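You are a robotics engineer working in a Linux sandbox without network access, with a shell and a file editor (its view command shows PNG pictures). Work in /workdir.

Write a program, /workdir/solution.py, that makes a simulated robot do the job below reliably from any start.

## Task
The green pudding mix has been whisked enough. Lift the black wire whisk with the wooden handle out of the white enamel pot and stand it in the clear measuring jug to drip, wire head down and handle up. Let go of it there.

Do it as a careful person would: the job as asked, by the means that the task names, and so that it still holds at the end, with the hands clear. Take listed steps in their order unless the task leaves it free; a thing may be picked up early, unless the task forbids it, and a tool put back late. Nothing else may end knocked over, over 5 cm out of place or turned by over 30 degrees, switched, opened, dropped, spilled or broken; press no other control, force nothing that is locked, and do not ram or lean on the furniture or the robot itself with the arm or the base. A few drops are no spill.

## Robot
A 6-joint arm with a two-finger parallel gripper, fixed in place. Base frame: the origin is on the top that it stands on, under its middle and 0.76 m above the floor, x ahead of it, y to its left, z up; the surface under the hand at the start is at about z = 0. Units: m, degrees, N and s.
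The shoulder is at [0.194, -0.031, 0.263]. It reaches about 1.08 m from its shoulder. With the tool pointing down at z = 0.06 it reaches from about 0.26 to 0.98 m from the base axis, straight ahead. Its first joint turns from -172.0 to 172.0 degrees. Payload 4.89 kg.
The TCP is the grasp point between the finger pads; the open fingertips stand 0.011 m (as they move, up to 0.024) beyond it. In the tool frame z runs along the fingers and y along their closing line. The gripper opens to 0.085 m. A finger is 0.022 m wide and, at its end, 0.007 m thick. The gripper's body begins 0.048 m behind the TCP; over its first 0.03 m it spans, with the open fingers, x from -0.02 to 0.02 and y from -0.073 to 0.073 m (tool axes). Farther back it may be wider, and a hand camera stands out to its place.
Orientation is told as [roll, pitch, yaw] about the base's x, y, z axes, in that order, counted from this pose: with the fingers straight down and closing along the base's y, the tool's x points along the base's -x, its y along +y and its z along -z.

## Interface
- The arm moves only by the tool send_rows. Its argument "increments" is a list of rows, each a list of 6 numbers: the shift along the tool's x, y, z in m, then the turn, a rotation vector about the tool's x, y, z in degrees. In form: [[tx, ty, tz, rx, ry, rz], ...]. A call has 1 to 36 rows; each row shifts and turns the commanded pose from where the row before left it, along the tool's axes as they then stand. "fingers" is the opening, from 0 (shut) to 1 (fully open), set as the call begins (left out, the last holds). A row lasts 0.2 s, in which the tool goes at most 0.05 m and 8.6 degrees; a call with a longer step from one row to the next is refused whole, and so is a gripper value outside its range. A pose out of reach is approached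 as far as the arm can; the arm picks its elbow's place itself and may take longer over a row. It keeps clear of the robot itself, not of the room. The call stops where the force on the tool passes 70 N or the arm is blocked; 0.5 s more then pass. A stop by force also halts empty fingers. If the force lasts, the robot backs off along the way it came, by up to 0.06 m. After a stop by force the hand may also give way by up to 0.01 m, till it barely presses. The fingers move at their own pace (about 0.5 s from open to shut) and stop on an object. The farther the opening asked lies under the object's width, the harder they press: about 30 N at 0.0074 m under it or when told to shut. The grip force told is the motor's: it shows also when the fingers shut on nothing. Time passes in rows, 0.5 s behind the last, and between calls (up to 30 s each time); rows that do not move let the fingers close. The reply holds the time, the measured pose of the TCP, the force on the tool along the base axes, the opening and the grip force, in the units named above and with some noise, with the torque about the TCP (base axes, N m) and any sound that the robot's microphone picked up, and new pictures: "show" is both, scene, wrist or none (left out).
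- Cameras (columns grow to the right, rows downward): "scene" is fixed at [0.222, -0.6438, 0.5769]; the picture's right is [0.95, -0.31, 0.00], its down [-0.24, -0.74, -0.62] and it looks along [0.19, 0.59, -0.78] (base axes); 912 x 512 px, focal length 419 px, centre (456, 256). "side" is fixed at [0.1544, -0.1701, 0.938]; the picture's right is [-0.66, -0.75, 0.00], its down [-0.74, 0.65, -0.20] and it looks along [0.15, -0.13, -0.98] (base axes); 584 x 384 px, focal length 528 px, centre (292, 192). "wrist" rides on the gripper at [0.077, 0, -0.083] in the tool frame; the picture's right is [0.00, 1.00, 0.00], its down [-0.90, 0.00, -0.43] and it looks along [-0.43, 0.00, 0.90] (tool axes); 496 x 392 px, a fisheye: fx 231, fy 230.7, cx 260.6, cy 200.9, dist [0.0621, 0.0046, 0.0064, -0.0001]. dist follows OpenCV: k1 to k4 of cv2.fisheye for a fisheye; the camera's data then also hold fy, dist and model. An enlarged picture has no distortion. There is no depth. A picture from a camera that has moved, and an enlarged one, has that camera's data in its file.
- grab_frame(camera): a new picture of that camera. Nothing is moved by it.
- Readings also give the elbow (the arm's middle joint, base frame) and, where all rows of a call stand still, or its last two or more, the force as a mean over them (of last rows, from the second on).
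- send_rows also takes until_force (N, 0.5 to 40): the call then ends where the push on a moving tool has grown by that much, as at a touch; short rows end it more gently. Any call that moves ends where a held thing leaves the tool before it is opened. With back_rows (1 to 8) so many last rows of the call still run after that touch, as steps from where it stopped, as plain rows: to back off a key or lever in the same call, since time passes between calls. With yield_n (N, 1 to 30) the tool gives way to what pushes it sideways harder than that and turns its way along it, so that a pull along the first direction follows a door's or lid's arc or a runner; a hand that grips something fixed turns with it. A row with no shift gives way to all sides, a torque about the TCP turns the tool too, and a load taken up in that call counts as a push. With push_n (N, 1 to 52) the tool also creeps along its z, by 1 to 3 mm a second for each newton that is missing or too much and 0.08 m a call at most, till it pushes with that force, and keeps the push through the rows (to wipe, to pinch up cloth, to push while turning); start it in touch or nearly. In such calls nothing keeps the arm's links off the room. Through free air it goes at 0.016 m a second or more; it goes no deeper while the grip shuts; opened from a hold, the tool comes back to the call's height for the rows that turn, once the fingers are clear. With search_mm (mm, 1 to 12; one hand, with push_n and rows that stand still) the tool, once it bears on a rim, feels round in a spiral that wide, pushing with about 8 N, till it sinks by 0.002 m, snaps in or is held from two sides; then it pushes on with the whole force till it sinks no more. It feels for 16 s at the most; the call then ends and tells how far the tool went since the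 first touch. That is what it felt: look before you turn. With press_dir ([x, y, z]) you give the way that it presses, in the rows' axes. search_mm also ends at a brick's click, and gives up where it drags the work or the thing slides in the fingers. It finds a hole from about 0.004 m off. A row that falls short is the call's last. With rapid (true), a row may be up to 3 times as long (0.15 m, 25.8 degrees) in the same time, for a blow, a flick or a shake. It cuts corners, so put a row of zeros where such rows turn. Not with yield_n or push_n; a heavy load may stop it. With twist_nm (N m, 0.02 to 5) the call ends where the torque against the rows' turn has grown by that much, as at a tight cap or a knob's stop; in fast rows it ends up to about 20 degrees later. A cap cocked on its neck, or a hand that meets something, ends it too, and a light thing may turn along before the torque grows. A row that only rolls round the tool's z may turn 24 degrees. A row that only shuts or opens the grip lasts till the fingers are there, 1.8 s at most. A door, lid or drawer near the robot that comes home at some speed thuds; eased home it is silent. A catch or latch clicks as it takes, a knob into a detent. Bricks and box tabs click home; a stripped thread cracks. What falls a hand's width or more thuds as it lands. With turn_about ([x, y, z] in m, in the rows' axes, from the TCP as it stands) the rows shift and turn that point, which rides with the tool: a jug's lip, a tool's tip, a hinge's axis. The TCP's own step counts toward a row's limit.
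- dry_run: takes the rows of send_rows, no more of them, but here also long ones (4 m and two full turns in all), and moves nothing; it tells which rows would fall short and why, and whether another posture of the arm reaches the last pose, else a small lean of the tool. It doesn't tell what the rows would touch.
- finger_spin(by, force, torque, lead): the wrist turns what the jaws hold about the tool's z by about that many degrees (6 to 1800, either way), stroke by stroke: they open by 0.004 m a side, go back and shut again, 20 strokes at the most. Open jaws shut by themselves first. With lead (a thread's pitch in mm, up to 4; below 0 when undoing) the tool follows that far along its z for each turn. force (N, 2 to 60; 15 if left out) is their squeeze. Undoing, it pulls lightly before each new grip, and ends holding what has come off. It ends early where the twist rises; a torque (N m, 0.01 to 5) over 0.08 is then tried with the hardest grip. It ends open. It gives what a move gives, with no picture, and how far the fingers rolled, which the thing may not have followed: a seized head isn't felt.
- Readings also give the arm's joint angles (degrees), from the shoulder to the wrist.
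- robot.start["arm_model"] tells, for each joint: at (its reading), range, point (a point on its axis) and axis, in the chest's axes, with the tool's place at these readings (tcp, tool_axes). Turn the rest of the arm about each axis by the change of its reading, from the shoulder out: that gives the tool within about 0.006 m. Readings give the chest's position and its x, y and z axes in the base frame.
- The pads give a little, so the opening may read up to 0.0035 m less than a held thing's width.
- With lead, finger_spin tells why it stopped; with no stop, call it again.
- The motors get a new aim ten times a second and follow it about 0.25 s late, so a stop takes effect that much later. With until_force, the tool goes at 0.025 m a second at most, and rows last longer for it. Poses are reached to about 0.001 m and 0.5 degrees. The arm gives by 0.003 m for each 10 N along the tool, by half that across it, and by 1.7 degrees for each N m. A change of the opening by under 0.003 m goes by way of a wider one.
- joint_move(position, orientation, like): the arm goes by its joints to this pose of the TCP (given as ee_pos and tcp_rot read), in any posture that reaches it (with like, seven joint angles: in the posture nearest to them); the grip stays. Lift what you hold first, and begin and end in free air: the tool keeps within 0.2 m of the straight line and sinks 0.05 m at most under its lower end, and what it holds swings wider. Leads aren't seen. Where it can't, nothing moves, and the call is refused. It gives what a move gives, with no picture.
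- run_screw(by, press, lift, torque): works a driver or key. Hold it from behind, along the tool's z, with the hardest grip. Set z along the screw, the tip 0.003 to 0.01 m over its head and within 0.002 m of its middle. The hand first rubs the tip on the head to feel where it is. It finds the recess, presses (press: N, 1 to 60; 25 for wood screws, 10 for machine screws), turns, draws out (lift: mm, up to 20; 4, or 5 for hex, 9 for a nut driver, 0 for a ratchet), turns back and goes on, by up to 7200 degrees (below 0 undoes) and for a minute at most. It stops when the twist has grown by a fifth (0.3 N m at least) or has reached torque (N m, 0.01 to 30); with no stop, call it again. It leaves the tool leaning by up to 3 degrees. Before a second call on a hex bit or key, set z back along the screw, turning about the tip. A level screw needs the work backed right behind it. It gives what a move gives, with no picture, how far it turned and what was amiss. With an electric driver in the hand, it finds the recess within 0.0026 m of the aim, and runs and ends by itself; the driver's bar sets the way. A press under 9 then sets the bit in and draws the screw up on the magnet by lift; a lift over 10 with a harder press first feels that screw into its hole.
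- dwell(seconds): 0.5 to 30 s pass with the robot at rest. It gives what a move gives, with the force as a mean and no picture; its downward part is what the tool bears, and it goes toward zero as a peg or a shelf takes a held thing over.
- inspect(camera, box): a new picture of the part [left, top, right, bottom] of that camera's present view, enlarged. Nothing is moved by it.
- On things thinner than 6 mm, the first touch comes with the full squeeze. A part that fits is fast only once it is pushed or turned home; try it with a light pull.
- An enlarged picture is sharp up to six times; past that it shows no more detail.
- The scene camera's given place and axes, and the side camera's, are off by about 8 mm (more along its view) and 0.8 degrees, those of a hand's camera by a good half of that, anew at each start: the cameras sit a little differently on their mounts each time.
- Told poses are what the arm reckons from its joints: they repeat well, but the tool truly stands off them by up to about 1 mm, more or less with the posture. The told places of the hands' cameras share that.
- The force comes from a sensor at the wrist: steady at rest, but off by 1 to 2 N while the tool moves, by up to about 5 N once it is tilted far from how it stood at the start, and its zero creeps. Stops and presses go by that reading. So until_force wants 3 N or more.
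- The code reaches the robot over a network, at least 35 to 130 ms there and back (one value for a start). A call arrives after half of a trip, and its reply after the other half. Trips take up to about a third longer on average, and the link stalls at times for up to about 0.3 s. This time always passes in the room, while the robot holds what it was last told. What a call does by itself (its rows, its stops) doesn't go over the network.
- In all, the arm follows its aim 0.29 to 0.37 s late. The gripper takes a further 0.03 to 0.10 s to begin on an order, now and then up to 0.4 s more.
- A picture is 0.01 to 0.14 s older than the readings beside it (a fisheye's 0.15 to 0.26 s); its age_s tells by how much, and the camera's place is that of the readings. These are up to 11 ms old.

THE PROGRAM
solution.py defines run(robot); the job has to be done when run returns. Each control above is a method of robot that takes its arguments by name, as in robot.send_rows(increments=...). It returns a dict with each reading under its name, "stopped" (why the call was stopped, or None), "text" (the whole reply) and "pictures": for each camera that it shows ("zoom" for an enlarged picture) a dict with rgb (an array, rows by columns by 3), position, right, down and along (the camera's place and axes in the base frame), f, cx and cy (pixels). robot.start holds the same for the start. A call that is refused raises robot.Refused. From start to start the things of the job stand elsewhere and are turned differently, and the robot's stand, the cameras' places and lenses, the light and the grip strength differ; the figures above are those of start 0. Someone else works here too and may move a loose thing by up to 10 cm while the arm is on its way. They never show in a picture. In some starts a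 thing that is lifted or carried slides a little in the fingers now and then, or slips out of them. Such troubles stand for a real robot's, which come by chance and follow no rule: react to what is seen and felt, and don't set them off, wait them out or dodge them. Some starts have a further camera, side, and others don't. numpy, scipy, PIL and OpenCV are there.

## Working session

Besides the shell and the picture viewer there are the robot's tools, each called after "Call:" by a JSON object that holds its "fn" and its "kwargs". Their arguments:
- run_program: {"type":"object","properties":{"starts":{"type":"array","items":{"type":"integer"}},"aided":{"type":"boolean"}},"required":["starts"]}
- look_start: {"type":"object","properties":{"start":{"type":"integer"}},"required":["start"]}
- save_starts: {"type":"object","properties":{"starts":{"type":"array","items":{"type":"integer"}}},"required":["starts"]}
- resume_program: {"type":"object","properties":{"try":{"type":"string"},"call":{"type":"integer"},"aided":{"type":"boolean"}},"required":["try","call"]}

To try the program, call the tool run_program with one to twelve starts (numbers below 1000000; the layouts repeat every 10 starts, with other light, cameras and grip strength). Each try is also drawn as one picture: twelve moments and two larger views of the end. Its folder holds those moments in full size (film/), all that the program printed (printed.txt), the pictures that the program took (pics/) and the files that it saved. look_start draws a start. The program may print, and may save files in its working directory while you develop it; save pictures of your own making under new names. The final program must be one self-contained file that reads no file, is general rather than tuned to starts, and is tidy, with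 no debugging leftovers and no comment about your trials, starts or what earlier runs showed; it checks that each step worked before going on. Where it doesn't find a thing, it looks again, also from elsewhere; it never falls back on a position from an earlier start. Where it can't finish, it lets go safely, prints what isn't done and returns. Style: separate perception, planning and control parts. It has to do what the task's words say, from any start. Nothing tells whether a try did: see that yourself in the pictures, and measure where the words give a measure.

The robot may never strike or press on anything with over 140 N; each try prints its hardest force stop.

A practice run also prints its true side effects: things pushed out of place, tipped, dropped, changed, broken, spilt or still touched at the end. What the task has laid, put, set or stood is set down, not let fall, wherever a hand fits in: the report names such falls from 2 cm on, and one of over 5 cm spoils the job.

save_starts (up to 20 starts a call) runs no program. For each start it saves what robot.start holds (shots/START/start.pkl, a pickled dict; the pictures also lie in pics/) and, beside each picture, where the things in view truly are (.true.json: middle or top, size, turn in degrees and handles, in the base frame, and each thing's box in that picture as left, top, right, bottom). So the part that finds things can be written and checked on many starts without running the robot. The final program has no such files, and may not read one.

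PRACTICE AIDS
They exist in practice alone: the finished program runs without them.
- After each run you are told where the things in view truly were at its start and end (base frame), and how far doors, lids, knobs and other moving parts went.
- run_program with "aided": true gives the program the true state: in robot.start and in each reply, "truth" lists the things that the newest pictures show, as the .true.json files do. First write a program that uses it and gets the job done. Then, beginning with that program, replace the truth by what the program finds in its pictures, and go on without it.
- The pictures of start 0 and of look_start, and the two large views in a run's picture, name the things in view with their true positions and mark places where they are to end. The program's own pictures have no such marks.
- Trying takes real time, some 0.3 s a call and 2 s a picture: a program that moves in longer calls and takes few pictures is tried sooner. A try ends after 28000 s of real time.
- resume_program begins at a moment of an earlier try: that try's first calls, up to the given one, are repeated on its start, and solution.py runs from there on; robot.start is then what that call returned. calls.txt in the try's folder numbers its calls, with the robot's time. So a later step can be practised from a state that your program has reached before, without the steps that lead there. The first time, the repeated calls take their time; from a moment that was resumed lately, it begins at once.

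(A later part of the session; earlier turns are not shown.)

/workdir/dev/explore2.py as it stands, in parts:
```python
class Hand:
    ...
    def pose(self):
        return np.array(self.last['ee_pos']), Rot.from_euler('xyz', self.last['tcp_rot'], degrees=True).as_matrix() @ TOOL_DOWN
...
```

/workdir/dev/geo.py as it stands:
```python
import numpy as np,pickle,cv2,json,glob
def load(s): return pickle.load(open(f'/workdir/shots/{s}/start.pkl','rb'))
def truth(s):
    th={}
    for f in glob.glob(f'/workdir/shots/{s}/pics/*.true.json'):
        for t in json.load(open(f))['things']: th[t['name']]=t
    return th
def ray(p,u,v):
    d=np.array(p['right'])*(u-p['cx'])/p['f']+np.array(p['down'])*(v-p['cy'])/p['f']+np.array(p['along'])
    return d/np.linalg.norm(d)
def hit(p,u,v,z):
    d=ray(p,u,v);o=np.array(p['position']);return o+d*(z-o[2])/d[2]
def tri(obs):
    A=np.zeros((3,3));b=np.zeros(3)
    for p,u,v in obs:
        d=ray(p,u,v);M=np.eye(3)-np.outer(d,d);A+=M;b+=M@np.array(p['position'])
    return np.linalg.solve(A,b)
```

View /workdir/m.png

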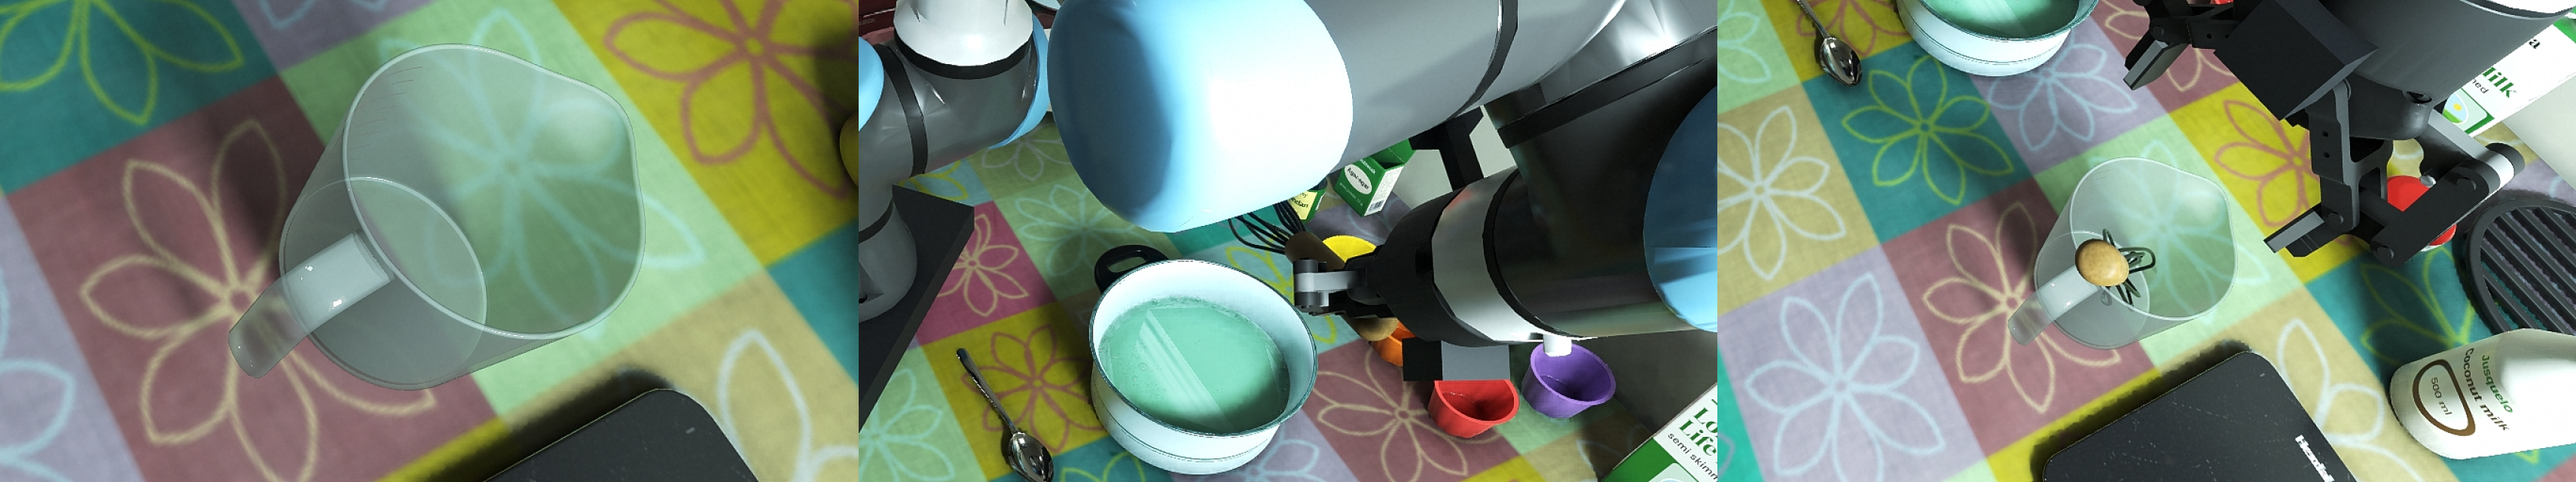

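```bash
cd /workdir; cat > dev/p0_head.py <<'E'
"""Lift the whisk out of the pot and stand it, head down, in the measuring jug.

Perception fits shape models of the wooden handle and of the clear jug to the pictures.
Planning picks grasps and paths that the arm can reach with room to spare.
Control runs them and checks each step by sight and touch.
Units are metres and degrees, in the base frame unless told otherwise.
"""
from collections import namedtuple
from itertools import product

import cv2
import numpy as np
from scipy import ndimage, optimize
from scipy.spatial.transform import Rotation

# ---------------------------------------------------------------------------------------
# Shapes and geometry
# ---------------------------------------------------------------------------------------

WHISK_LENGTH = 0.306
HANDLE_LENGTH = 0.125
HANDLE_RADIUS = 0.0125
HEAD_RADIUS = 0.032
HEAD_FROM_TIP = 0.055            # where the wire head is widest

JUG_HEIGHT = 0.145
JUG_FLOOR = 0.004
JUG_RIM_RADIUS = 0.059
JUG_BASE_RADIUS = 0.046
JUG_HANDLE_REACH = 0.105

POT_RADIUS = 0.105
POT_HEIGHT = 0.092

UP = np.array([0.0, 0.0, 1.0])
TOOL_DOWN = np.diag([-1.0, 1.0, -1.0])


def unit(v):
    v = np.asarray(v, float)
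    return v / np.maximum(np.linalg.norm(v, axis=-1, keepdims=True), 1e-12)


def heading(degrees):
    return np.array([np.cos(np.radians(degrees)), np.sin(np.radians(degrees)), 0.0])


def bearing(v):
    return np.degrees(np.arctan2(v[1], v[0]))


def wrap(degrees):
    return (degrees + 180.0) % 360.0 - 180.0


def turn(axis, degrees):
    return Rotation.from_rotvec(unit(axis) * np.radians(degrees)).as_matrix()


def angle_between(a, b):
    return np.degrees(np.arccos(np.clip(unit(a) @ unit(b), -1.0, 1.0)))


def at_height(point, z):
    return np.array([point[0], point[1], z])


def flat_distance(a, b):
    return np.hypot(a[0] - b[0], a[1] - b[1])


class Pose(namedtuple("Pose", "p R")):
    """Place of the TCP and the tool's axes as columns."""

    def shifted(self, by):
        return Pose(self.p + by, self.R)

    def backed_off(self, distance):
        return self.shifted(-distance * self.R[:, 2])

    def point(self, in_tool):
        return self.p + self.R @ in_tool

    def turn_to(self, other):
        """Rotation vector, in degrees about this pose's own axes, that leads to the other."""
        return Rotation.from_matrix(self.R.T @ other.R).as_rotvec(degrees=True)


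class Whisk(namedtuple("Whisk", "butt axis")):
    """The free end of the handle and the unit vector from the head towards it."""

    def along(self, distance):
        return self.butt - distance * self.axis

    @property
    def head(self):
        return self.along(WHISK_LENGTH - HEAD_FROM_TIP)

    @property
    def tip(self):
        return self.along(WHISK_LENGTH)

    @property
    def elevation(self):
        return 90.0 - angle_between(self.axis, UP)

    def seen_from(self, pose):
        return Whisk(pose.R.T @ (self.butt - pose.p), pose.R.T @ self.axis)

    def carried_by(self, pose):
        return Whisk(pose.point(self.butt), pose.R @ self.axis)


Jug = namedtuple("Jug", "centre spout")      # middle of the foot, bearing of the spout
E
cat > dev/p2_plan.py <<'E'


# ---------------------------------------------------------------------------------------
# Planning
# ---------------------------------------------------------------------------------------

Scene = namedtuple("Scene", "pot jug")       # where they stand, or None if not known

STAND_LOW = np.array([-0.135, -0.225, 0.0])  # the robot's own plate and camera pole
STAND_HIGH = np.array([0.160, 0.150, 0.102])
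POLE = np.array([-0.09, -0.165, 0.0])
POLE_RADIUS = 0.035
CAMERA_IN_TOOL = np.array([0.077, 0.0, -0.083])
PALM_DEPTH = 0.048

CLUTTER_HEIGHT = 0.21                        # cartons and bottles on the counter
TRAVEL_HEIGHT = 0.32
APPROACH = 0.09
REST_LEAN = 17.0                             # nearly touches the rim of the jug


class Arm:
    """Kinematics of the arm in its elbow-up posture, and its room to move."""

    def __init__(self, start):
        model = start["arm_model"]
        points = np.delete(np.array(model["point"]), 2, axis=0)
        axes = unit(np.delete(np.array(model["axis"]), 2, axis=0))
        across = axes[1]
        self.low, self.high = np.delete(np.array(model["range"]), 2, axis=0).T
        self.shoulder = points[0] + UP * start["chest position"][2]
        self.upper = np.linalg.norm(np.cross(points[2] - points[1], across))
        self.fore = np.linalg.norm(np.cross(points[3] - points[2], across))
        self.side = (points[5] - points[0]) @ across
        self.wrist = abs((points[5] - points[4]) @ axes[4])
        self.tool = (np.array(model["tcp"]) - points[4]) @ axes[5]

    def solve(self, poses):
        """Joint angles (NaN out of reach) and the points and axes of the links."""
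        p = np.array([pose.p for pose in poses])
        R = np.array([pose.R for pose in poses])
        z = R[:, :, 2]
        wrist = p - self.tool * z
        rel = wrist - self.shoulder
        with np.errstate(invalid="ignore"):
            pan = (np.arctan2(rel[:, 1], rel[:, 0])
                   - np.arcsin(self.side / np.hypot(rel[:, 0], rel[:, 1])))
            ahead = np.stack([np.cos(pan), np.sin(pan), 0 * pan], axis=1)
            across = np.cross(UP, ahead)
            out = unit(np.cross(z, across))
            pitch = np.arctan2(-out[:, 2], np.sum(out * ahead, axis=1))
            fore_end = rel - self.wrist * out - self.side * across
            r, h = np.sum(fore_end * ahead, axis=1), fore_end[:, 2]
            bend = np.arccos((r * r + h * h - self.upper ** 2 - self.fore ** 2)
                             / (2 * self.upper * self.fore))
        lift = np.arctan2(r, h) - np.arctan2(self.fore * np.sin(bend),
                                             self.upper + self.fore * np.cos(bend))
        swing = np.arccos(np.clip(-np.sum(z * across, axis=1), -1, 1))
        roll = np.arctan2(-np.sum(R[:, :, 1] * out, axis=1), -np.sum(R[:, :, 0] * out, axis=1))
        q = np.degrees(np.stack([pan, lift, bend, lift + bend - pitch, swing, -roll], axis=1))
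        q[:, 0] = wrap(q[:, 0])
        elbow = self.upper * (ahead * np.sin(lift)[:, None] + UP * np.cos(lift)[:, None])
        links = dict(p=p, R=R, wrist=wrist, out=out, across=across,
                     elbow=self.shoulder + elbow, fore_end=self.shoulder + fore_end)
        return q, links

    def angles(self, pose):
        return self.solve([pose])[0][0]

    def orientation(self, q):
        return (turn(UP, q[0]) @ turn([0, 1, 0], q[1] + q[2] - q[3])
                @ turn([-1, 0, 0], q[4] - 90.0) @ turn(-UP, q[5]) @ TOOL_DOWN)

    def rate(self, poses, scene, held=None):
        """Cost of a path: 0 with ample room, infinite where it cannot be followed."""
        q, links = self.solve(poses)
        if np.isnan(q).any() or np.abs(np.diff(q, axis=0)).max(initial=0.0) > 90.0:
            return np.inf
        slack = np.minimum(q - self.low, self.high - q).min(axis=0)
        slack[1] = min(slack[1], q[:, 1].min() + 40.0)       # elbow swung out behind the stand
        slack[2] = min(slack[2], q[:, 2].min() - 12.0)       # arm stretched straight
        slack[4] = min(slack[4], q[:, 4].min() - 15.0, 165.0 - q[:, 4].max())
        body, surroundings, lowest = self._room(links, scene, held)
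        if slack.min() < 2.0 or body < 0.0 or surroundings < 0.0:
            return np.inf
        return (np.sum(np.maximum(0.0, 1.0 - slack / 14.0) ** 2)
                + 3.0 * max(0.0, 1.0 - body / 0.05) ** 2
                + 3.0 * max(0.0, 1.0 - surroundings / 0.03) ** 2
                + max(0.0, CLUTTER_HEIGHT + 0.02 - lowest) / 0.03)

    def _room(self, links, scene, held):
        """Least gaps to the robot itself and to the surroundings; the wrist's lowest point."""
        p, R, wrist, out = links["p"], links["R"], links["wrist"], links["out"]
        across, elbow, fore_end = links["across"], links["elbow"], links["fore_end"]
        housings = [(fore_end + t * across, 0.047) for t in (-0.02, 0.05)]
        housings += [(wrist - t * out, 0.047) for t in (0.125, 0.06, 0.0)]
        housings += [(wrist + t * R[:, :, 2], 0.045) for t in (-0.025, 0.05, 0.09)]
        hand = [(p + R @ np.array(centre), radius) for centre, radius in (
            ((0, 0, -0.12), 0.062), ((0, 0, -0.08), 0.04), (CAMERA_IN_TOOL, 0.035),
            ((0, 0.05, -0.05), 0.025), ((0, -0.05, -0.05), 0.025))]
        load = [] if held is None else [(p + R @ held.head, HEAD_RADIUS + 0.01),
                                        (p + R @ held.along(0.15), 0.02)]
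        foot, offset = self.shoulder * [1, 1, 0], self.side * across
        pole = (POLE, POLE + 1.5 * UP, POLE_RADIUS)
        trunk = [(foot, self.shoulder + 0.02 * UP, 0.066), pole,
                 (self.shoulder, self.shoulder + 1.15 * offset, 0.066),
                 (self.shoulder + offset, elbow + offset, 0.055)]
        upper = [(self.shoulder + offset + t * (elbow - self.shoulder), 0.062)
                 for t in (0.0, 0.3, 0.6, 1.0)] + [(elbow, 0.062)]
        body = min(gap_to_rods(housings + hand + load, trunk), gap_to_rods(upper, [pole]),
                   gap_to_rods(hand + load, [(elbow, fore_end, 0.042)]))

        centres, radii = stack_balls(housings + hand)
        beside = np.maximum(np.maximum(STAND_LOW - centres, centres - STAND_HIGH), 0.0)
        gaps = [centres[..., 2], np.linalg.norm(beside, axis=-1)]
        if scene.pot is not None:
            gaps.append(gap_to_drum(centres, scene.pot, POT_RADIUS, POT_HEIGHT))
        if scene.jug is not None:
            gaps.append(gap_to_drum(centres, scene.jug.centre, JUG_RIM_RADIUS + 0.01, JUG_HEIGHT))
            grip = scene.jug.centre - heading(scene.jug.spout) * (JUG_HANDLE_REACH - 0.025)
            gaps.append(gap_to_drum(centres, grip, 0.03, JUG_HEIGHT - 0.01))
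        lowest = min(centre[:, 2].min() - radius for centre, radius in housings)
        return body, (np.min(gaps, axis=0) - radii).min(), lowest


def stack_balls(balls):
    return np.array([centre for centre, _ in balls]), np.array([[radius] for _, radius in balls])


def gap_to_rods(balls, rods):
    centres, radii = stack_balls(balls)
    gaps = []
    for a, b, radius in rods:
        t = np.sum((centres - a) * (b - a), axis=-1) / np.sum((b - a) ** 2, axis=-1)
        nearest = a + np.clip(t, 0.0, 1.0)[..., None] * (b - a)
        gaps.append((np.linalg.norm(centres - nearest, axis=-1) - radii - radius).min())
    return min(gaps)


def gap_to_drum(points, centre, radius, height):
    beside = np.hypot(points[..., 0] - centre[0], points[..., 1] - centre[1]) - radius
    return np.hypot(np.maximum(beside, 0.0), np.maximum(points[..., 2] - height, 0.0))


def straight(a, b, pivot=np.zeros(3), steps=8):
    """Poses from a to b along which the pivot, a point of the tool, goes in a straight line."""
    rotation = a.turn_to(b)
    path = []
    for t in np.linspace(0.0, 1.0, steps + 1):
        R = a.R @ Rotation.from_rotvec(t * rotation, degrees=True).as_matrix()
        path.append(Pose((1 - t) * a.point(pivot) + t * b.point(pivot) - R @ pivot, R))
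    return path


def swept(arm, a, b, bow, pivot=np.zeros(3), steps=16):
    """Poses from a to b, turning as the joints allow.

    With bow 0 the pivot goes in a straight line, with bow 1 in an arc round the robot.
    """
    qa, qb = arm.solve([a, b])[0]
    if np.isnan(qa).any() or np.isnan(qb).any():
        return straight(a, b, pivot, steps)
    first, last = a.point(pivot) - arm.shoulder, b.point(pivot) - arm.shoulder
    path = []
    for t in np.linspace(0.0, 1.0, steps + 1):
        line = (1 - t) * first + t * last
        radius = (1 - t) * np.hypot(*first[:2]) + t * np.hypot(*last[:2])
        arc = at_height(radius * heading((1 - t) * bearing(first) + t * bearing(last)), line[2])
        R = arm.orientation((1 - t) * qa + t * qb)
        path.append(Pose(arm.shoulder + (1 - bow) * line + bow * arc - R @ pivot, R))
    return path


def cheapest(options):
    """The (cost, plan) of least cost; the plan is None if none is feasible."""
    cost, plan = min(options, key=lambda option: option[0], default=(np.inf, None))
    return (cost, plan) if np.isfinite(cost) else (np.inf, None)


def plan_travel(arm, a, b, scene, held=None):
    """A level way between two poses in free air."""
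    pivot = np.zeros(3) if held is None else held.head
    options = []
    for bow in (0.0, 0.5, 1.0, 1.5):
        path = swept(arm, a, b, bow, pivot)
        options.append((arm.rate(path, scene, held) + 0.3 * bow, path))
        if options[-1][0] < 0.3 * bow + 0.15:
            break
    return cheapest(options)


def looking_down(yaw):
    return turn(UP, yaw) @ TOOL_DOWN


def plan_view(arm, here, target, height, scene, held=None, yaw=None):
    """A way to hold the hand camera over a target, with the fingers out of its view."""
    options = []
    for choice, aside in product(range(-180, 180, 15), (0.02, 0.09)):
        R = looking_down(choice)
        goal = Pose(at_height(target - aside * heading(choice), height) - R @ CAMERA_IN_TOOL, R)
        wanted = arm.angles(here)[5] - arm.angles(goal)[5] if yaw is None else wrap(choice - yaw)
        options.append((arm.rate([goal], scene, held) + abs(wanted) / 200.0 + 3.0 * aside, goal))
    options = sorted((option for option in options if np.isfinite(option[0])), key=lambda o: o[0])
    ways = [(cost, plan_travel(arm, here, goal, scene, held)) for cost, goal in options[:4]]
    return cheapest([(cost + way[0], way[1]) for cost, way in ways])[1]


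def grasp_pose(whisk, slant, roll):
    """Grasp near the butt, the fingers at slant to the handle and the camera facing the head."""
    over = turn(whisk.axis, roll) @ unit(UP - whisk.axis * whisk.axis[2])
    sine, cosine = np.sin(np.radians(slant)), np.cos(np.radians(slant))
    z = -cosine * whisk.axis - sine * over
    x = -sine * whisk.axis + cosine * over
    room = PALM_DEPTH - 0.009 - HANDLE_RADIUS * sine
    from_butt = min(0.06, room / max(cosine, 0.1))
    return Pose(whisk.along(from_butt), np.column_stack([x, np.cross(z, x), z]))


def holding(held, head, yaw, lean):
    """The pose that puts the held whisk's head there, its handle leaning towards yaw."""
    R = looking_down(yaw)
    wanted = UP * np.cos(np.radians(lean)) + heading(yaw) * np.sin(np.radians(lean))
    now = R @ held.axis
    R = turn(np.cross(now, wanted), angle_between(now, wanted)) @ R
    return Pose(head - R @ held.head, R)


def carrying_lean(held):
    """The lean of the whisk that leaves the tool upright, or nearly so."""
    return min(angle_between(held.axis, -UP), 50.0)


def plan_lift(arm, here, held, scene):
    """Up off its support, then turned head down with the head kept over the same spot."""
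    whisk = held.carried_by(here)
    clear = here.shifted(0.03 * UP)
    options = []
    for swing, head_height in product((0, 15, -15, 30, -30, 60, -60), (0.26, 0.225)):
        top = holding(held, at_height(whisk.head, head_height), bearing(whisk.axis) + swing,
                      carrying_lean(held))
        path = [here] + straight(clear, top, held.head)
        options.append((arm.rate(path, scene) + abs(swing) / 60.0 + 8.0 * (0.26 - head_height), path))
        if options[-1][0] < 0.2:
            break
    return cheapest(options)


def plan_grasp(arm, whisk, scene):
    """The grasp that suits the approach and the lift best.

    A small slant keeps the head in the hand camera's view and the tool nearly upright at the jug.
    """
    on_counter = whisk.butt[2] < 0.06
    rolls = (0, 10, -10) if on_counter else (0, 12, -12, 25, -25, 40, -40)
    options = []
    for slant, roll in product((26, 31, 36, 43, 50, 57, 64, 72, 80, 90), rolls):
        grasp = grasp_pose(whisk, slant, roll)
        tilt = angle_between(grasp.R[:, 2], -UP)
        if tilt < 48.0:
            cost = (slant - 26) / 25.0 + abs(roll) / 40.0 + max(0.0, tilt - 35.0) / 15.0
            way_in = straight(grasp.backed_off(APPROACH), grasp, steps=2)
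            options.append((cost + arm.rate(way_in, scene), grasp))
    options = sorted((option for option in options if np.isfinite(option[0])), key=lambda o: o[0])
    return cheapest([(cost + 0.5 * plan_lift(arm, grasp, whisk.seen_from(grasp), scene)[0], grasp)
                     for cost, grasp in options[:10]])[1]


def in_jug(held, jug, yaw, tip_height, lean=0.0):
    return holding(held, at_height(jug.centre, tip_height + HEAD_FROM_TIP), yaw, lean)


def plan_placing(arm, here, held, scene):
    """The way to a pose over the jug, and the bearing in which the handle is to lean."""
    jug = scene.jug
    head_height = max(held.carried_by(here).head[2], 0.225)
    options = []
    for yaw in range(-180, 180, 12):
        over = holding(held, at_height(jug.centre, head_height), yaw, carrying_lean(held))
        resting = in_jug(held, jug, yaw, JUG_FLOOR, REST_LEAN)
        stages = [over] + [in_jug(held, jug, yaw, z) for z in (JUG_HEIGHT + 0.025, 0.08, 0.0)]
        stages += [resting, resting.backed_off(0.11)]
        cost = arm.rate(stages, scene) + abs(arm.angles(over)[5] - arm.angles(here)[5]) / 150.0
        from_spout = abs(wrap(yaw - jug.spout))
        cost += 0.8 * (from_spout < 45.0) + 0.4 * (from_spout > 140.0)
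        if np.isfinite(cost):
            options.append((cost, over, yaw))
    options.sort(key=lambda option: option[0])
    ways = [(cost, plan_travel(arm, here, over, scene, held), yaw) for cost, over, yaw in options[:8]]
    return cheapest([(cost + way[0], (way[1], yaw)) for cost, way, yaw in ways])[1]
E
cat dev/p0_head.py dev/p2_plan.py > dev/lib.py
cat > dev/t_plan.py <<'E'
import sys,time;sys.path.insert(0,'/workdir/dev')
from geo import load,truth
from lib import *
np.set_printoptions(precision=3,suppress=True,linewidth=200)
for s in range(10):
    d=load(s);th=truth(s);arm=Arm(d)
    here=Pose(np.array(d['ee_pos']),Rotation.from_euler('xyz',d['tcp_rot'],degrees=True).as_matrix()@TOOL_DOWN)
    if s==0: print(vars(arm),arm.angles(here),d['joint angles'],np.abs(arm.orientation(arm.angles(here))-here.R).max())
    w=th['whisk'];u=heading(w['yaw'])*np.cos(np.radians(25))+UP*np.sin(np.radians(25))
    W=Whisk(np.array(w['centre'])+.153*u,u);J=Jug(at_height(th['jug']['top'],0),th['jug']['yaw']+180)
    sc=Scene(at_height(W.head,0),J);t=time.time()
    here=Pose(at_height(here.p,TRAVEL_HEIGHT),here.R)
    v=plan_view(arm,here,J.centre,0.42,sc)
    v2=plan_view(arm,v[-1],W.along(.1),0.42,sc,yaw=bearing(W.axis))
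    g=plan_grasp(arm,W,sc);held=W.seen_from(g)
    c,l=plan_lift(arm,g,held,sc)
    way,yaw=plan_placing(arm,l[-1],held,sc)
    print(s,'t',round(time.time()-t,2),'slant',round(angle_between(held.axis,-UP)),'tilt',round(angle_between(g.R[:,2],-UP)),'liftcost',round(c,2),'h',w['yaw'],'yaw',yaw,'spout',wrap(J.spout),'travel',round(arm.rate(way,sc,held),2))
    for n,p in (('vj',v[-1]),('vw',v2[-1]),('pre',g.backed_off(APPROACH)),('g',g),('top',l[-1]),('up',in_jug(held,J,yaw,.17)),('rest',in_jug(held,J,yaw,0,17))):
        print('    ',n,p.p,np.round(arm.angles(p)),np.round(arm._room(arm.solve([p])[1],sc,None),3))
E
python3 dev/t_plan.py
```

```text
{'low': array([-170.,  -95.,    2.,  -66., -170., -175.]), 'high': array([170., 112., 164., 273., 170., 175.]), 'shoulder': array([0.06 , 0.   , 0.263]), 'upper': np.float64(0.42503405555552654), 'fore': np.float64(0.3919829749240203), 'side': np.float64(0.13410534082108785), 'wrist': np.float64(0.09993020996905595), 'tool': np.float64(0.24206245769877838)} [-103.118   -1.461  119.96   118.499   90.    -103.118] [-103.1, -1.4, 0.0, 120.0, 118.5, 90.0, -103.1] 2.415536237663953e-16
0 t 0.25 slant 43 tilt 22 liftcost 0.45 h -112.0 yaw -144 spout 86.0 travel 0.06
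     vj [ 0.291 -0.409  0.337] [ -77.   -4.  110.  106.   90. -107.] [0.103 0.217 0.444]
     vw [ 0.323 -0.175  0.337] [-59. -28. 127.  98.  90.  16.] [0.103 0.277 0.444]
     pre [ 0.276 -0.2    0.213] [-81. -17. 137. 101. 101.  29.] [0.09  0.145 0.309]
     g [ 0.288 -0.169  0.13 ] [-77.  -8. 148. 121. 102.  33.] [0.086 0.081 0.226]
     top [ 0.342 -0.134  0.413] [-51. -29. 116.  87.  90.  46.] [0.103 0.349 0.52 ]
     up [ 0.242 -0.437  0.434] [-64.  -5. 108. 113.  48.  77.] [0.04  0.266 0.501]
     rest [ 0.192 -0.473  0.255] [-79.   4. 122. 138.  67.  63.] [0.069 0.116 0.347]
1 t 0.25 slant 43 tilt 22 liftcost 0.44 h -157.0 yaw -72 spout 45.0 travel 0.43
     vj [0.33  0.313 0.337] [ 30. -12. 117. 105.  90.   0.] [0.045 0.217 0.444]
     vw [0.438 0.199 0.337] [  9. -10. 115. 105.  90. 159.] [0.075 0.227 0.444]
     pre [0.408 0.193 0.213] [  5. -13. 148. 156.  97. 163.] [0.069 0.095 0.31 ]
     g [0.439 0.207 0.13 ] [  7.  10. 148. 179.  96. 165.] [0.085 0.042 0.226]
     top [0.482 0.225 0.413] [ 12.  -4.  99.  95.  90. 169.] [0.101 0.313 0.52 ]
     up [0.281 0.285 0.434] [ 53.  -3.  98.  66.  56. 133.] [0.052 0.266 0.501]
     rest [0.3   0.227 0.255] [ 37. -10. 130. 110.  66. 111.] [0.051 0.116 0.347]
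2 t 0.24 slant 43 tilt 22 liftcost 0.63 h -157.0 yaw -72 spout 45.0 travel 0.17
     vj [0.305 0.341 0.337] [ 36. -11. 116. 105.  90.  -9.] [0.049 0.217 0.444]
     vw [0.423 0.214 0.337] [ 12. -11. 116. 105.  90. 162.] [0.069 0.227 0.444]
     pre [0.393 0.208 0.213] [  9. -14. 148. 156.  95. 167.] [0.061 0.096 0.309]
     g [0.424 0.222 0.13 ] [ 10.  10. 149. 180.  95. 168.] [0.08  0.043 0.226]
     top [0.486 0.208 0.413] [ 10.  -5.  99.  95.  90. 152.] [0.099 0.318 0.52 ]
     up [0.265 0.301 0.434] [ 55.  -2.  96.  65.  57. 136.] [0.054 0.266 0.501]
     rest [0.284 0.243 0.255] [ 41. -10. 129. 108.  66. 115.] [0.056 0.116 0.347]
3 t 0.19 slant 43 tilt 22 liftcost 0.13 h -67.0 yaw -84 spout 49.0 travel 0.0
     vj [ 0.605 -0.264  0.337] [-39.  15.  89. 104.  90.  21.] [0.103 0.217 0.444]
     vw [ 0.495 -0.081  0.337] [-28.  -8. 113. 106.  90.  32.] [0.103 0.235 0.444]
     pre [ 0.501 -0.111  0.213] [-37.  10. 113. 103. 101.  28.] [0.117 0.097 0.31 ]
     g [ 0.487 -0.08   0.13 ] [-35.  15. 122. 118. 101.  30.] [0.118 0.046 0.226]
     top [ 0.469 -0.037  0.413] [-24. -14. 107.  93.  90.  43.] [0.103 0.322 0.52 ]
     up [ 0.577 -0.215  0.434] [-21.   2. 105. 130.  53.  55.] [0.048 0.266 0.501]
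     rest [ 0.583 -0.276  0.255] [-33.  15. 111. 143.  70.  48.] [0.074 0.116 0.347]Traceback (most recent call last):
  File "/workdir/dev/t_plan.py", line 17, in <module>
    way,yaw=plan_placing(arm,l[-1],held,sc)
    ^^^^^^^
TypeError: cannot unpack non-iterable NoneType object
```

```bash
cd /workdir; sed -i 's/for centre, radius in housings)$/for centre, radius in housings[:5])/' dev/p2_plan.py; cat dev/p0_head.py dev/p2_plan.py > dev/lib.py; python3 dev/t_plan.py 2>&1 | grep -vE "vw|top"; cat > /tmp/t.py <<'E'
import sys;sys.path.insert(0,'/workdir/dev')
from geo import load,truth
from lib import *
np.set_printoptions(precision=3,suppress=True,linewidth=200)
d=load(4);th=truth(4);arm=Arm(d)
w=th['whisk'];u=heading(w['yaw'])*np.cos(np.radians(25))+UP*np.sin(np.radians(25))
W=Whisk(np.array(w['centre'])+.153*u,u);J=Jug(at_height(th['jug']['top'],0),th['jug']['yaw']+180)
sc=Scene(at_height(W.head,0),J)
g=grasp_pose(W,31,0);held=W.seen_from(g)
for yaw in range(-180,180,24):
  print(yaw,*[(np.round(arm.angles(p))[[1,2,4,5]],np.round(arm._room(arm.solve([p])[1],sc,None)[0],3).item()) for p in (holding(held,at_height(J.centre,.26),yaw,31),in_jug(held,J,yaw,.17),in_jug(held,J,yaw,0),in_jug(held,J,yaw,0,17))])
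E
python3 /tmp/t.py | sed 's/array//g'
```

```text
{'low': array([-170.,  -95.,    2.,  -66., -170., -175.]), 'high': array([170., 112., 164., 273., 170., 175.]), 'shoulder': array([0.06 , 0.   , 0.263]), 'upper': np.float64(0.42503405555552654), 'fore': np.float64(0.3919829749240203), 'side': np.float64(0.13410534082108785), 'wrist': np.float64(0.09993020996905595), 'tool': np.float64(0.24206245769877838)} [-103.118   -1.461  119.96   118.499   90.    -103.118] [-103.1, -1.4, 0.0, 120.0, 118.5, 90.0, -103.1] 2.415536237663953e-16
0 t 0.26 slant 31 tilt 34 liftcost 0.37 h -112.0 yaw -144 spout 86.0 travel 0.12
     vj [ 0.291 -0.409  0.337] [ -77.   -4.  110.  106.   90. -107.] [0.103 0.217 0.532]
     pre [ 0.268 -0.218  0.206] [-86.  -7. 132.  94. 104.  22.] [0.099 0.121 0.36 ]
     g [ 0.287 -0.172  0.132] [-82.  -2. 143. 111. 106.  25.] [0.093 0.075 0.285]
     up [ 0.242 -0.437  0.438] [-69.  -6. 104. 107.  60.  73.] [0.059 0.292 0.579]
     rest [ 0.192 -0.474  0.259] [-84.   3. 119. 129.  78.  59.] [0.086 0.137 0.431]
1 t 0.24 slant 36 tilt 29 liftcost 0.34 h -157.0 yaw -84 spout 45.0 travel 0.32
     vj [0.33  0.313 0.337] [ 30. -12. 117. 105.  90.   0.] [0.045 0.217 0.532]
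     pre [0.397 0.189 0.21 ] [  2. -15. 154. 167. 100. 162.] [0.043 0.087 0.317]
     g [0.437 0.206 0.131] [  5.  13. 152. 194.  98. 164.] [0.06  0.036 0.237]
     up [0.281 0.285 0.437] [ 48.  -4.  95.  66.  64. 138.] [0.065 0.282 0.586]
     rest [0.287 0.223 0.258] [ 33. -14. 130. 107.  73. 118.] [0.03  0.131 0.44 ]
2 t 0.25 slant 36 tilt 30 liftcost 0.34 h -157.0 yaw -84 spout 45.0 travel 0.4
     vj [0.305 0.341 0.337] [ 36. -11. 116. 105.  90.  -9.] [0.049 0.217 0.532]
     pre [0.377 0.214 0.209] [ 16. -11. 154. 173.  87. 164.] [0.047 0.073 0.308]
     g [0.422 0.221 0.131] [ 15.  16. 152. 198.  87. 163.] [0.064 0.026 0.23 ]
     up [0.265 0.301 0.437] [ 51.  -2.  94.  64.  65. 141.] [0.067 0.282 0.586]
     rest [0.271 0.239 0.258] [ 37. -13. 129. 106.  74. 122.] [0.032 0.131 0.439]
3 t 0.16 slant 31 tilt 34 liftcost 0.02 h -67.0 yaw -84 spout 49.0 travel 0.0
     vj [ 0.605 -0.264  0.337] [-39.  15.  89. 104.  90.  21.] [0.103 0.217 0.532]
     pre [ 0.508 -0.129  0.206] [-41.  18. 105.  91. 104.  22.] [0.122 0.078 0.36 ]
     g [ 0.489 -0.083  0.132] [-38.  20. 115. 105. 106.  25.] [0.123 0.028 0.285]
     up [ 0.577 -0.215  0.438] [-25.   2.  99. 118.  64.  55.] [0.065 0.292 0.561]
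     rest [ 0.584 -0.277  0.259] [-37.  15. 105. 130.  80.  46.] [0.089 0.137 0.426]
Traceback (most recent call last):
  File "/workdir/dev/t_plan.py", line 17, in <module>
    way,yaw=plan_placing(arm,l[-1],held,sc)
    ^^^^^^^
TypeError: cannot unpack non-iterable NoneType object
-180 (([-31., 113.,  90.,  46.]), -0.021) (([-28., 117.,  59.,  92.]), 0.057) (([-22., 139.,  59.,  92.]), 0.057) (([-29., 142.,  77.,  65.]), -0.007)
-156 (([-25., 109.,  90.,  29.]), -0.073) (([-37., 124.,  62.,  62.]), 0.05) (([-30., 147.,  62.,  62.]), 0.05) (([-28., 143.,  81.,  41.]), -0.009)
-132 (([-20., 107.,  90.,  12.]), -0.041) (([-46., 130.,  74.,  28.]), 0.062) (([-40., 154.,  74.,  28.]), 0.046) (([-27., 143.,  86.,  17.]), -0.01)
-108 (([-17., 105.,  90.,  -4.]), -0.002) (([-56., 132.,  96., -11.]), 0.093) (([-57., 157.,  96., -11.]), 0.027) (([-27., 143.,  91.,  -6.]), -0.01)
-84 (([-16., 104.,  90., -21.]), 0.028) (([-60., 129., 116., -56.]), 0.074) (([-68., 154., 116., -56.]), 0.005) (([-27., 143.,  97., -29.]), -0.009)
-60 (([-17., 105.,  90., -39.]), 0.046) (([-54., 124., 121., -91.]), 0.02) (([-60., 150., 121., -91.]), 0.02) (([-28., 142., 101., -53.]), -0.008)
-36 (([-21., 107.,  90., -58.]), 0.052) (([ -44.,  119.,  119., -114.]), -0.01) (([ -45.,  145.,  119., -114.]), -0.01) (([-29., 141., 104., -77.]), -0.006)
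-12 (([-26., 110.,  90., -79.]), 0.049) (([ -34.,  114.,  114., -133.]), -0.01) (([ -32.,  139.,  114., -133.]), -0.01) (([ -30.,  140.,  104., -102.]), -0.005)
12 (([ -32.,  113.,   90., -104.]), 0.043) (([ -25.,  109.,  107., -148.]), -0.058) (([ -22.,  132.,  107., -148.]), -0.058) (([ -31.,  139.,  101., -126.]), -0.005)
36 (([ -40.,  116.,   90., -133.]), 0.05) (([ -18.,  104.,  100., -163.]), -0.045) (([ -14.,  127.,  100., -163.]), -0.045) (([ -32.,  138.,   97., -150.]), -0.005)
60 (([ -47.,  117.,   90., -170.]), 0.083) (([ -14.,  101.,   92., -177.]), 0.003) (([ -10.,  123.,   92., -177.]), 0.003) (([ -32.,  138.,   91., -174.]), -0.005)
84 (([-52., 118.,  90., 147.]), 0.071) (([-12., 100.,  84., 169.]), 0.039) (([ -8., 122.,  84., 169.]), 0.039) (([-32., 138.,  86., 162.]), -0.005)
108 (([-52., 118.,  90., 110.]), 0.033) (([-13., 101.,  76., 155.]), 0.061) (([ -8., 122.,  76., 155.]), 0.061) (([-32., 139.,  81., 138.]), -0.004)
132 (([-46., 117.,  90.,  84.]), 0.006) (([-16., 104.,  68., 138.]), 0.07) (([-11., 126.,  68., 138.]), 0.07) (([-31., 140.,  77., 114.]), -0.004)
156 (([-39., 115.,  90.,  64.]), 0.006) (([-21., 110.,  62., 117.]), 0.062) (([-15., 132.,  62., 117.]), 0.062) (([-31., 141.,  76.,  89.]), -0.005)
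```

```bash
cd /workdir; cat > /tmp/t.py <<'E'
import sys;sys.path.insert(0,'/workdir/dev')
from geo import *
from scipy import ndimage
X,Y,Rr=np.meshgrid(np.arange(-.12,-.06,.002),np.arange(-.19,-.13,.002),np.arange(.016,.036,.001),indexing='ij')
tot=0
for s in range(20):
  for c in ('scene','side'):
    p=load(s)['pictures'][c];g=cv2.GaussianBlur(np.log(p['rgb'].astype(np.float32)+20),(0,0),3)
    m=np.hypot(cv2.Sobel(g,5,1,0),cv2.Sobel(g,5,0,1)).sum(2)
    o=p['position'];d=np.stack([X-o[0],Y-o[1]],-1);d/=np.linalg.norm(d,axis=-1,keepdims=True)
    sc=[]
    for sg in (-1,1):
      a=0
      for z in np.arange(.15,.4,.03):
        P=np.stack([X-sg*Rr*d[...,1],Y+sg*Rr*d[...,0],z+0*X],-1)-o
        zz=P@p['along'];u=p['cx']+p['f']*(P@p['right'])/zz;v=p['cy']+p['f']*(P@p['down'])/zz
        a=a+ndimage.map_coordinates(m,[v,u],order=1)*(zz>0)
      sc.append(a)
    tot=tot+np.sqrt(sc[0]*sc[1])
i=np.unravel_index(tot.argmax(),tot.shape);print(X[i],Y[i],Rr[i])
p=load(1)['pictures']['scene'];print([hit(p,u,v,-.76).round(2) for u,v in ((1138-912,210),(1138-912,500))])
E
python3 /tmp/t.py
```

```text
-0.08399999999999996 -0.176 0.02600000000000001
[array([-2.09,  1.23, -0.76]), array([-0.64, -0.24, -0.76])]
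```

```bash
cd /workdir; python3 - <<'E'
s=open('dev/p2_plan.py').read()
s=s.replace("POLE = np.array([-0.09, -0.165, 0.0])\nPOLE_RADIUS = 0.035","POLE = np.array([-0.085, -0.175, 0.0])\nPOLE_RADIUS = 0.03")
s=s[:s.index("def in_jug(")]+'''class Placing(namedtuple("Placing", "yaw lean_to first_lean")):
    """The hand's yaw at the jug, the bearing for the handle to lean in, and its lean on arrival."""

    def over(self, held, jug, head_height):
        return holding(held, at_height(jug.centre, head_height), self.yaw, self.first_lean)

    def upright(self, held, jug, tip_height):
        return holding(held, at_height(jug.centre, tip_height + HEAD_FROM_TIP), self.yaw, 0.0)

    def leaned(self, held, upright, lean=REST_LEAN):
        R = turn(np.cross(UP, heading(self.lean_to)), lean) @ upright.R
        return Pose(upright.point(held.head) - R @ held.head, R)

    def stages(self, held, jug, head_height):
        poses = [self.over(held, jug, head_height)]
        poses += [self.upright(held, jug, z) for z in (JUG_HEIGHT + 0.025, 0.08, 0.0)]
        resting = self.leaned(held, poses[-1])
        return poses + [resting, resting.backed_off(RETREAT)]


def plan_placing(arm, here, held, scene):
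    """How to stand the whisk in the jug, and the way to the pose over it.

    The handle best leans away from the hand, and onto neither the spout nor the jug's handle.
    """
    head_height = max(held.carried_by(here).head[2], 0.225)
    roll = arm.angles(here)[5]
    options = []
    for yaw, aside, share in product(range(-180, 180, 15), (0, 40, -40, 75, -75), (1.0, 0.5)):
        placing = Placing(yaw, yaw + aside, share * carrying_lean(held))
        stages = placing.stages(held, scene.jug, head_height)
        from_spout = abs(wrap(placing.lean_to - scene.jug.spout))
        cost = (arm.rate(stages, scene) + abs(arm.angles(stages[0])[5] - roll) / 150.0
                + abs(aside) / 60.0 + (1.0 - share) + 0.8 * (from_spout < 45.0)
                + 0.3 * (from_spout > 140.0))
        if np.isfinite(cost):
            options.append((cost, placing, stages[0]))
    options.sort(key=lambda option: option[0])
    ways = []
    for cost, placing, over in options[:40]:
        if cost < cheapest(ways)[0]:
            extra, way = plan_travel(arm, here, over, scene, held)
            ways.append((cost + extra, (placing, way)))
    return cheapest(ways)[1]
'''
s=s.replace("APPROACH = 0.09\n","APPROACH = 0.09\nRETREAT = 0.11\n")
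open('dev/p2_plan.py','w').write(s)
s=open('dev/t_plan.py').read()
s=s.replace("way,yaw=plan_placing(arm,l[-1],held,sc)","pl,way=plan_placing(arm,l[-1],held,sc);yaw=pl;st=pl.stages(held,J,.26)")
s=s.replace("('up',in_jug(held,J,yaw,.17)),('rest',in_jug(held,J,yaw,0,17))","('over',st[0]),('up',st[1]),('rest',st[-2]),('back',st[-1])")
open('dev/t_plan.py','w').write(s)
E
cat dev/p0_head.py dev/p2_plan.py > dev/lib.py; python3 dev/t_plan.py 2>&1 | grep -vE "vw|vj|top| g |back" | tail -n +2
```

```text
0 t 0.41 slant 31 tilt 34 liftcost 0.37 h -112.0 yaw Placing(yaw=-150, lean_to=-150, first_lean=np.float64(30.999999999999993)) spout 86.0 travel 0.12
     pre [ 0.268 -0.218  0.206] [-86.  -7. 132.  94. 104.  22.] [0.094 0.121 0.36 ]
     over [ 0.147 -0.492  0.443] [-96.  -1.  92.  90.  90.  54.] [0.103 0.326 0.638]
     up [ 0.242 -0.437  0.438] [-69.  -5. 102. 103.  59.  80.] [0.058 0.292 0.587]
     rest [ 0.188 -0.468  0.259] [-84.   3. 119. 127.  77.  65.] [0.085 0.137 0.434]
1 t 0.38 slant 36 tilt 29 liftcost 0.34 h -157.0 yaw Placing(yaw=-60, lean_to=-20, first_lean=np.float64(36.0)) spout 45.0 travel 0.0
     pre [0.397 0.189 0.21 ] [  2. -15. 154. 167. 100. 162.] [0.043 0.087 0.317]
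     over [0.343 0.177 0.431] [  8. -26. 112.  86.  90.  68.] [0.061 0.318 0.627]
     up [0.281 0.285 0.437] [ 52. -10. 103.  78.  57. 116.] [0.054 0.282 0.586]
     rest [0.339 0.264 0.258] [ 37.  -1. 120. 106.  68.  96.] [0.071 0.123 0.43 ]
2 t 0.38 slant 36 tilt 30 liftcost 0.34 h -157.0 yaw Placing(yaw=-60, lean_to=-20, first_lean=np.float64(36.0)) spout 45.0 travel 0.0
     pre [0.377 0.214 0.209] [ 16. -11. 154. 173.  87. 164.] [0.047 0.073 0.308]
     over [0.327 0.193 0.431] [ 12. -26. 112.  86.  90.  72.] [0.05  0.318 0.626]
     up [0.265 0.301 0.437] [ 55.  -8. 102.  76.  58. 120.] [0.055 0.282 0.586]
     rest [0.323 0.28  0.258] [ 40.  -1. 119. 104.  69.  99.] [0.072 0.123 0.43 ]
3 t 0.31 slant 31 tilt 34 liftcost 0.02 h -67.0 yaw Placing(yaw=-90, lean_to=-90, first_lean=np.float64(31.000000000000007)) spout 49.0 travel 0.0
     pre [ 0.508 -0.129  0.206] [-41.  18. 105.  91. 104.  22.] [0.122 0.078 0.36 ]
     over [ 0.577 -0.325  0.443] [-45.  14.  74.  89.  90.  45.] [0.103 0.326 0.638]
     up [ 0.577 -0.215  0.438] [-25.   3.  96. 114.  62.  62.] [0.062 0.292 0.568]
     rest [ 0.577 -0.277  0.259] [-37.  15. 105. 128.  79.  52.] [0.087 0.137 0.428]
  File "/workdir/dev/t_plan.py", line 17, in <module>
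    pl,way=plan_placing(arm,l[-1],held,sc);yaw=pl;st=pl.stages(held,J,.26)
    ^^^^^^
TypeError: cannot unpack non-iterable NoneType object
```

```bash
cd /workdir; cat > /tmp/t.py <<'E'
import sys;sys.path.insert(0,'/workdir/dev')
from geo import load,truth
from lib import *
np.set_printoptions(precision=3,suppress=True,linewidth=200)
d=load(4);th=truth(4);arm=Arm(d)
w=th['whisk'];u=heading(w['yaw'])*np.cos(np.radians(25))+UP*np.sin(np.radians(25))
W=Whisk(np.array(w['centre'])+.153*u,u);J=Jug(at_height(th['jug']['top'],0),th['jug']['yaw']+180)
sc=Scene(at_height(W.head,0),J)
g=plan_grasp(arm,W,sc);held=W.seen_from(g);c,l=plan_lift(arm,g,held,sc);print(carrying_lean(held),arm.angles(l[-1]))
for yaw in (75,90,105,120,135,150,165,-180):
 for aside in (0,75,-75):
  st=Placing(yaw,yaw+aside,15).stages(held,J,.26)
  print(yaw,aside,round(arm.rate(st,sc),2),round(plan_travel(arm,l[-1],st[0],sc,held)[0],2),*[(np.round(arm.angles(p))[[1,5]],np.round(arm._room(arm.solve([p])[1],sc,None)[0],3).item()) for p in (st[0],st[1],st[4],st[5])])
E
python3 /tmp/t.py | sed 's/array//g'
```

```text
50.0 [-92.422   3.043  94.799  97.842  90.    154.578]
75 0 inf inf (([-18., 174.]), -0.01) (([ -1., 177.]), 0.096) (([-15., 174.]), -0.021) (([-10., 175.]), 0.029)
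75 75 inf inf (([-18., 174.]), -0.01) (([ -1., 177.]), 0.096) (([  0., 154.]), 0.037) (([  7., 155.]), 0.084)
75 -75 inf inf (([-18., 174.]), -0.01) (([ -1., 177.]), 0.096) (([   6., -162.]), 0.096) (([  13., -161.]), 0.066)
90 0 inf inf (([-17., 165.]), 0.005) (([ -1., 171.]), 0.087) (([-15., 164.]), -0.007) (([-10., 166.]), 0.048)
90 75 2.9 inf (([-17., 165.]), 0.005) (([ -1., 171.]), 0.087) (([  4., 149.]), 0.066) (([ 10., 150.]), 0.064)
90 -75 inf inf (([-17., 165.]), 0.005) (([ -1., 171.]), 0.087) (([   5., -169.]), 0.086) (([  11., -167.]), 0.081)
105 0 2.75 inf (([-18., 155.]), 0.016) (([ -1., 164.]), 0.077) (([-15., 153.]), 0.003) (([-10., 157.]), 0.062)
105 75 1.44 inf (([-18., 155.]), 0.016) (([ -1., 164.]), 0.077) (([  5., 143.]), 0.08) (([ 12., 145.]), 0.056)
105 -75 inf inf (([-18., 155.]), 0.016) (([ -1., 164.]), 0.077) (([   2., -176.]), 0.075) (([   8., -173.]), 0.08)
120 0 1.95 inf (([-19., 144.]), 0.023) (([ -3., 157.]), 0.067) (([-16., 142.]), 0.01) (([-11., 148.]), 0.07)
120 75 0.87 inf (([-19., 144.]), 0.023) (([ -3., 157.]), 0.067) (([  6., 136.]), 0.071) (([ 13., 139.]), 0.06)
120 -75 inf inf (([-19., 144.]), 0.023) (([ -3., 157.]), 0.067) (([ -2., 176.]), 0.064) (([   4., -179.]), 0.07)
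135 0 1.55 inf (([-21., 131.]), 0.027) (([ -6., 149.]), 0.057) (([-17., 129.]), 0.014) (([-14., 137.]), 0.068)
135 75 0.66 inf (([-21., 131.]), 0.027) (([ -6., 149.]), 0.057) (([  6., 128.]), 0.062) (([ 12., 133.]), 0.067)
135 -75 1.39 inf (([-21., 131.]), 0.027) (([ -6., 149.]), 0.057) (([ -7., 166.]), 0.053) (([ -1., 173.]), 0.061)
150 0 1.3 inf (([-24., 117.]), 0.028) (([-10., 139.]), 0.047) (([-19., 114.]), 0.017) (([-17., 124.]), 0.061)
150 75 0.58 inf (([-24., 117.]), 0.028) (([-10., 139.]), 0.047) (([  5., 120.]), 0.053) (([ 10., 126.]), 0.059)
150 -75 0.62 inf (([-24., 117.]), 0.028) (([-10., 139.]), 0.047) (([-13., 152.]), 0.043) (([ -8., 164.]), 0.052)
165 0 1.11 inf (([-27., 101.]), 0.029) (([-16., 127.]), 0.038) (([-21.,  97.]), 0.02) (([-21., 110.]), 0.057)
165 75 0.55 inf (([-27., 101.]), 0.029) (([-16., 127.]), 0.038) (([  3., 110.]), 0.045) (([  7., 118.]), 0.051)
165 -75 0.55 inf (([-27., 101.]), 0.029) (([-16., 127.]), 0.038) (([-21., 134.]), 0.035) (([-17., 152.]), 0.043)
-180 0 1.01 inf (([-31.,  83.]), 0.03) (([-22., 110.]), 0.032) (([-22.,  79.]), 0.023) (([-26.,  94.]), 0.054)
-180 75 0.59 inf (([-31.,  83.]), 0.03) (([-22., 110.]), 0.032) (([ 0., 97.]), 0.038) (([  2., 109.]), 0.044)
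-180 -75 0.68 inf (([-31.,  83.]), 0.03) (([-22., 110.]), 0.032) (([-29., 109.]), 0.033) (([-28., 136.]), 0.036)
```

```bash
cd /workdir; sed -i '/^for yaw/,$d' /tmp/t.py; cat >> /tmp/t.py <<'E'
st=Placing(150,150,15).stages(held,J,.26)
for p in swept(arm,l[-1],st[0],0,held.head)[::3]: print(p.p,np.round(arm.angles(p)),np.round(arm._room(arm.solve([p])[1],sc,held),3))
for slant in (26,31,36,43,50):
  for roll in (0,25,-25,40,-40):
    g=grasp_pose(W,slant,roll);pre=g.backed_off(APPROACH)
    print(slant,roll,round(arm.rate([pre,g],sc),2),round(plan_lift(arm,g,W.seen_from(g),sc)[0],2),np.round(arm.angles(pre)),np.round(arm._room(arm.solve([pre,g])[1],sc,None),3))
E
python3 /tmp/t.py | sed 's/array//g'
```

```text
50.0 [-92.422   3.043  94.799  97.842  90.    154.578]
[ 0.172 -0.516  0.392] [-92.   3.  95.  98.  90. 155.] [0.103 0.324 0.587]
[ 0.115 -0.459  0.389] [-103.   -5.  103.   94.   95.  138.] [0.092 0.29  0.582]
[ 0.059 -0.401  0.38 ] [-116.  -12.  108.   87.   99.  119.] [0.014 0.263 0.568]
[ 0.007 -0.343  0.365] [-129.  -16.  113.   80.  100.   99.] [-0.027  0.241  0.546]
[-0.042 -0.284  0.346] [-144.  -17.  116.   74.   98.   80.] [-0.035  0.226  0.516]
[-0.087 -0.224  0.324] [-157.  -15.  119.   71.   94.   62.] [-0.035  0.22   0.48 ]
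26 0 inf inf [-114.   -2.  154.  181.  118.  140.] [-0.014  0.043  0.207]
26 25 3.5 2.76 [-105.    5.  157.  202.  104.  129.] [0.013 0.039 0.182]
26 -25 inf inf [-123.   -2.  151.  165.  130.  148.] [-0.036  0.04   0.215]
26 40 3.64 2.84 [-99.  14. 159. 219.  97. 120.] [0.023 0.027 0.16 ]
26 -40 inf inf [-128.   -0.  150.  157.  136.  152.] [-0.041  0.034  0.212]
31 0 inf 2.04 [-111.   -4.  149.  172.  113.  142.] [-0.019  0.053  0.226]
31 25 2.29 1.55 [-99.   2. 153. 193.  97. 132.] [0.019 0.049 0.198]
31 -25 inf inf [-121.   -3.  146.  156.  127.  148.] [-0.057  0.05   0.236]
31 40 2.22 2.0 [-93.  10. 155. 210.  88. 125.] [0.038 0.042 0.172]
31 -40 inf inf [-126.   -0.  145.  147.  134.  150.] [-0.07   0.044  0.233]
36 0 inf 0.67 [-107.   -4.  145.  164.  108.  143.] [-0.01   0.063  0.244]
36 25 0.89 0.68 [-95.   1. 149. 184.  91. 136.] [0.034 0.059 0.213]
36 -25 inf 2.64 [-118.   -2.  142.  148.  124.  148.] [-0.048  0.06   0.255]
36 40 1.55 1.54 [-88.   9. 151. 200.  81. 129.] [0.054 0.052 0.184]
36 -40 inf inf [-124.    1.  140.  139.  131.  149.] [-0.05   0.054  0.252]
43 0 1.1 0.01 [-103.   -2.  138.  154.  103.  146.] [0.02  0.078 0.267]
43 25 0.0 0.0 [-90.   1. 143. 173.  84. 141.] [0.052 0.073 0.233]
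43 -25 inf 0.38 [-115.    0.  134.  138.  119.  148.] [-0.007  0.074  0.278]
43 40 1.02 1.02 [-82.   8. 146. 188.  72. 135.] [0.065 0.066 0.199]
43 -40 inf 1.19 [-121.    4.  133.  129.  128.  148.] [-0.004  0.068  0.272]
50 0 0.0 0.0 [-99.   1. 131. 144.  98. 148.] [0.052 0.093 0.287]
50 25 0.0 0.0 [-86.   3. 136. 162.  78. 145.] [0.061 0.088 0.25 ]
50 -25 0.29 0.29 [-112.    4.  127.  129.  116.  148.] [0.035 0.089 0.297]
50 40 0.54 0.54 [-78.   9. 139. 176.  65. 141.] [0.066 0.079 0.214]
50 -40 1.36 1.36 [-119.    8.  125.  121.  125.  147.] [0.016 0.083 0.276]
```

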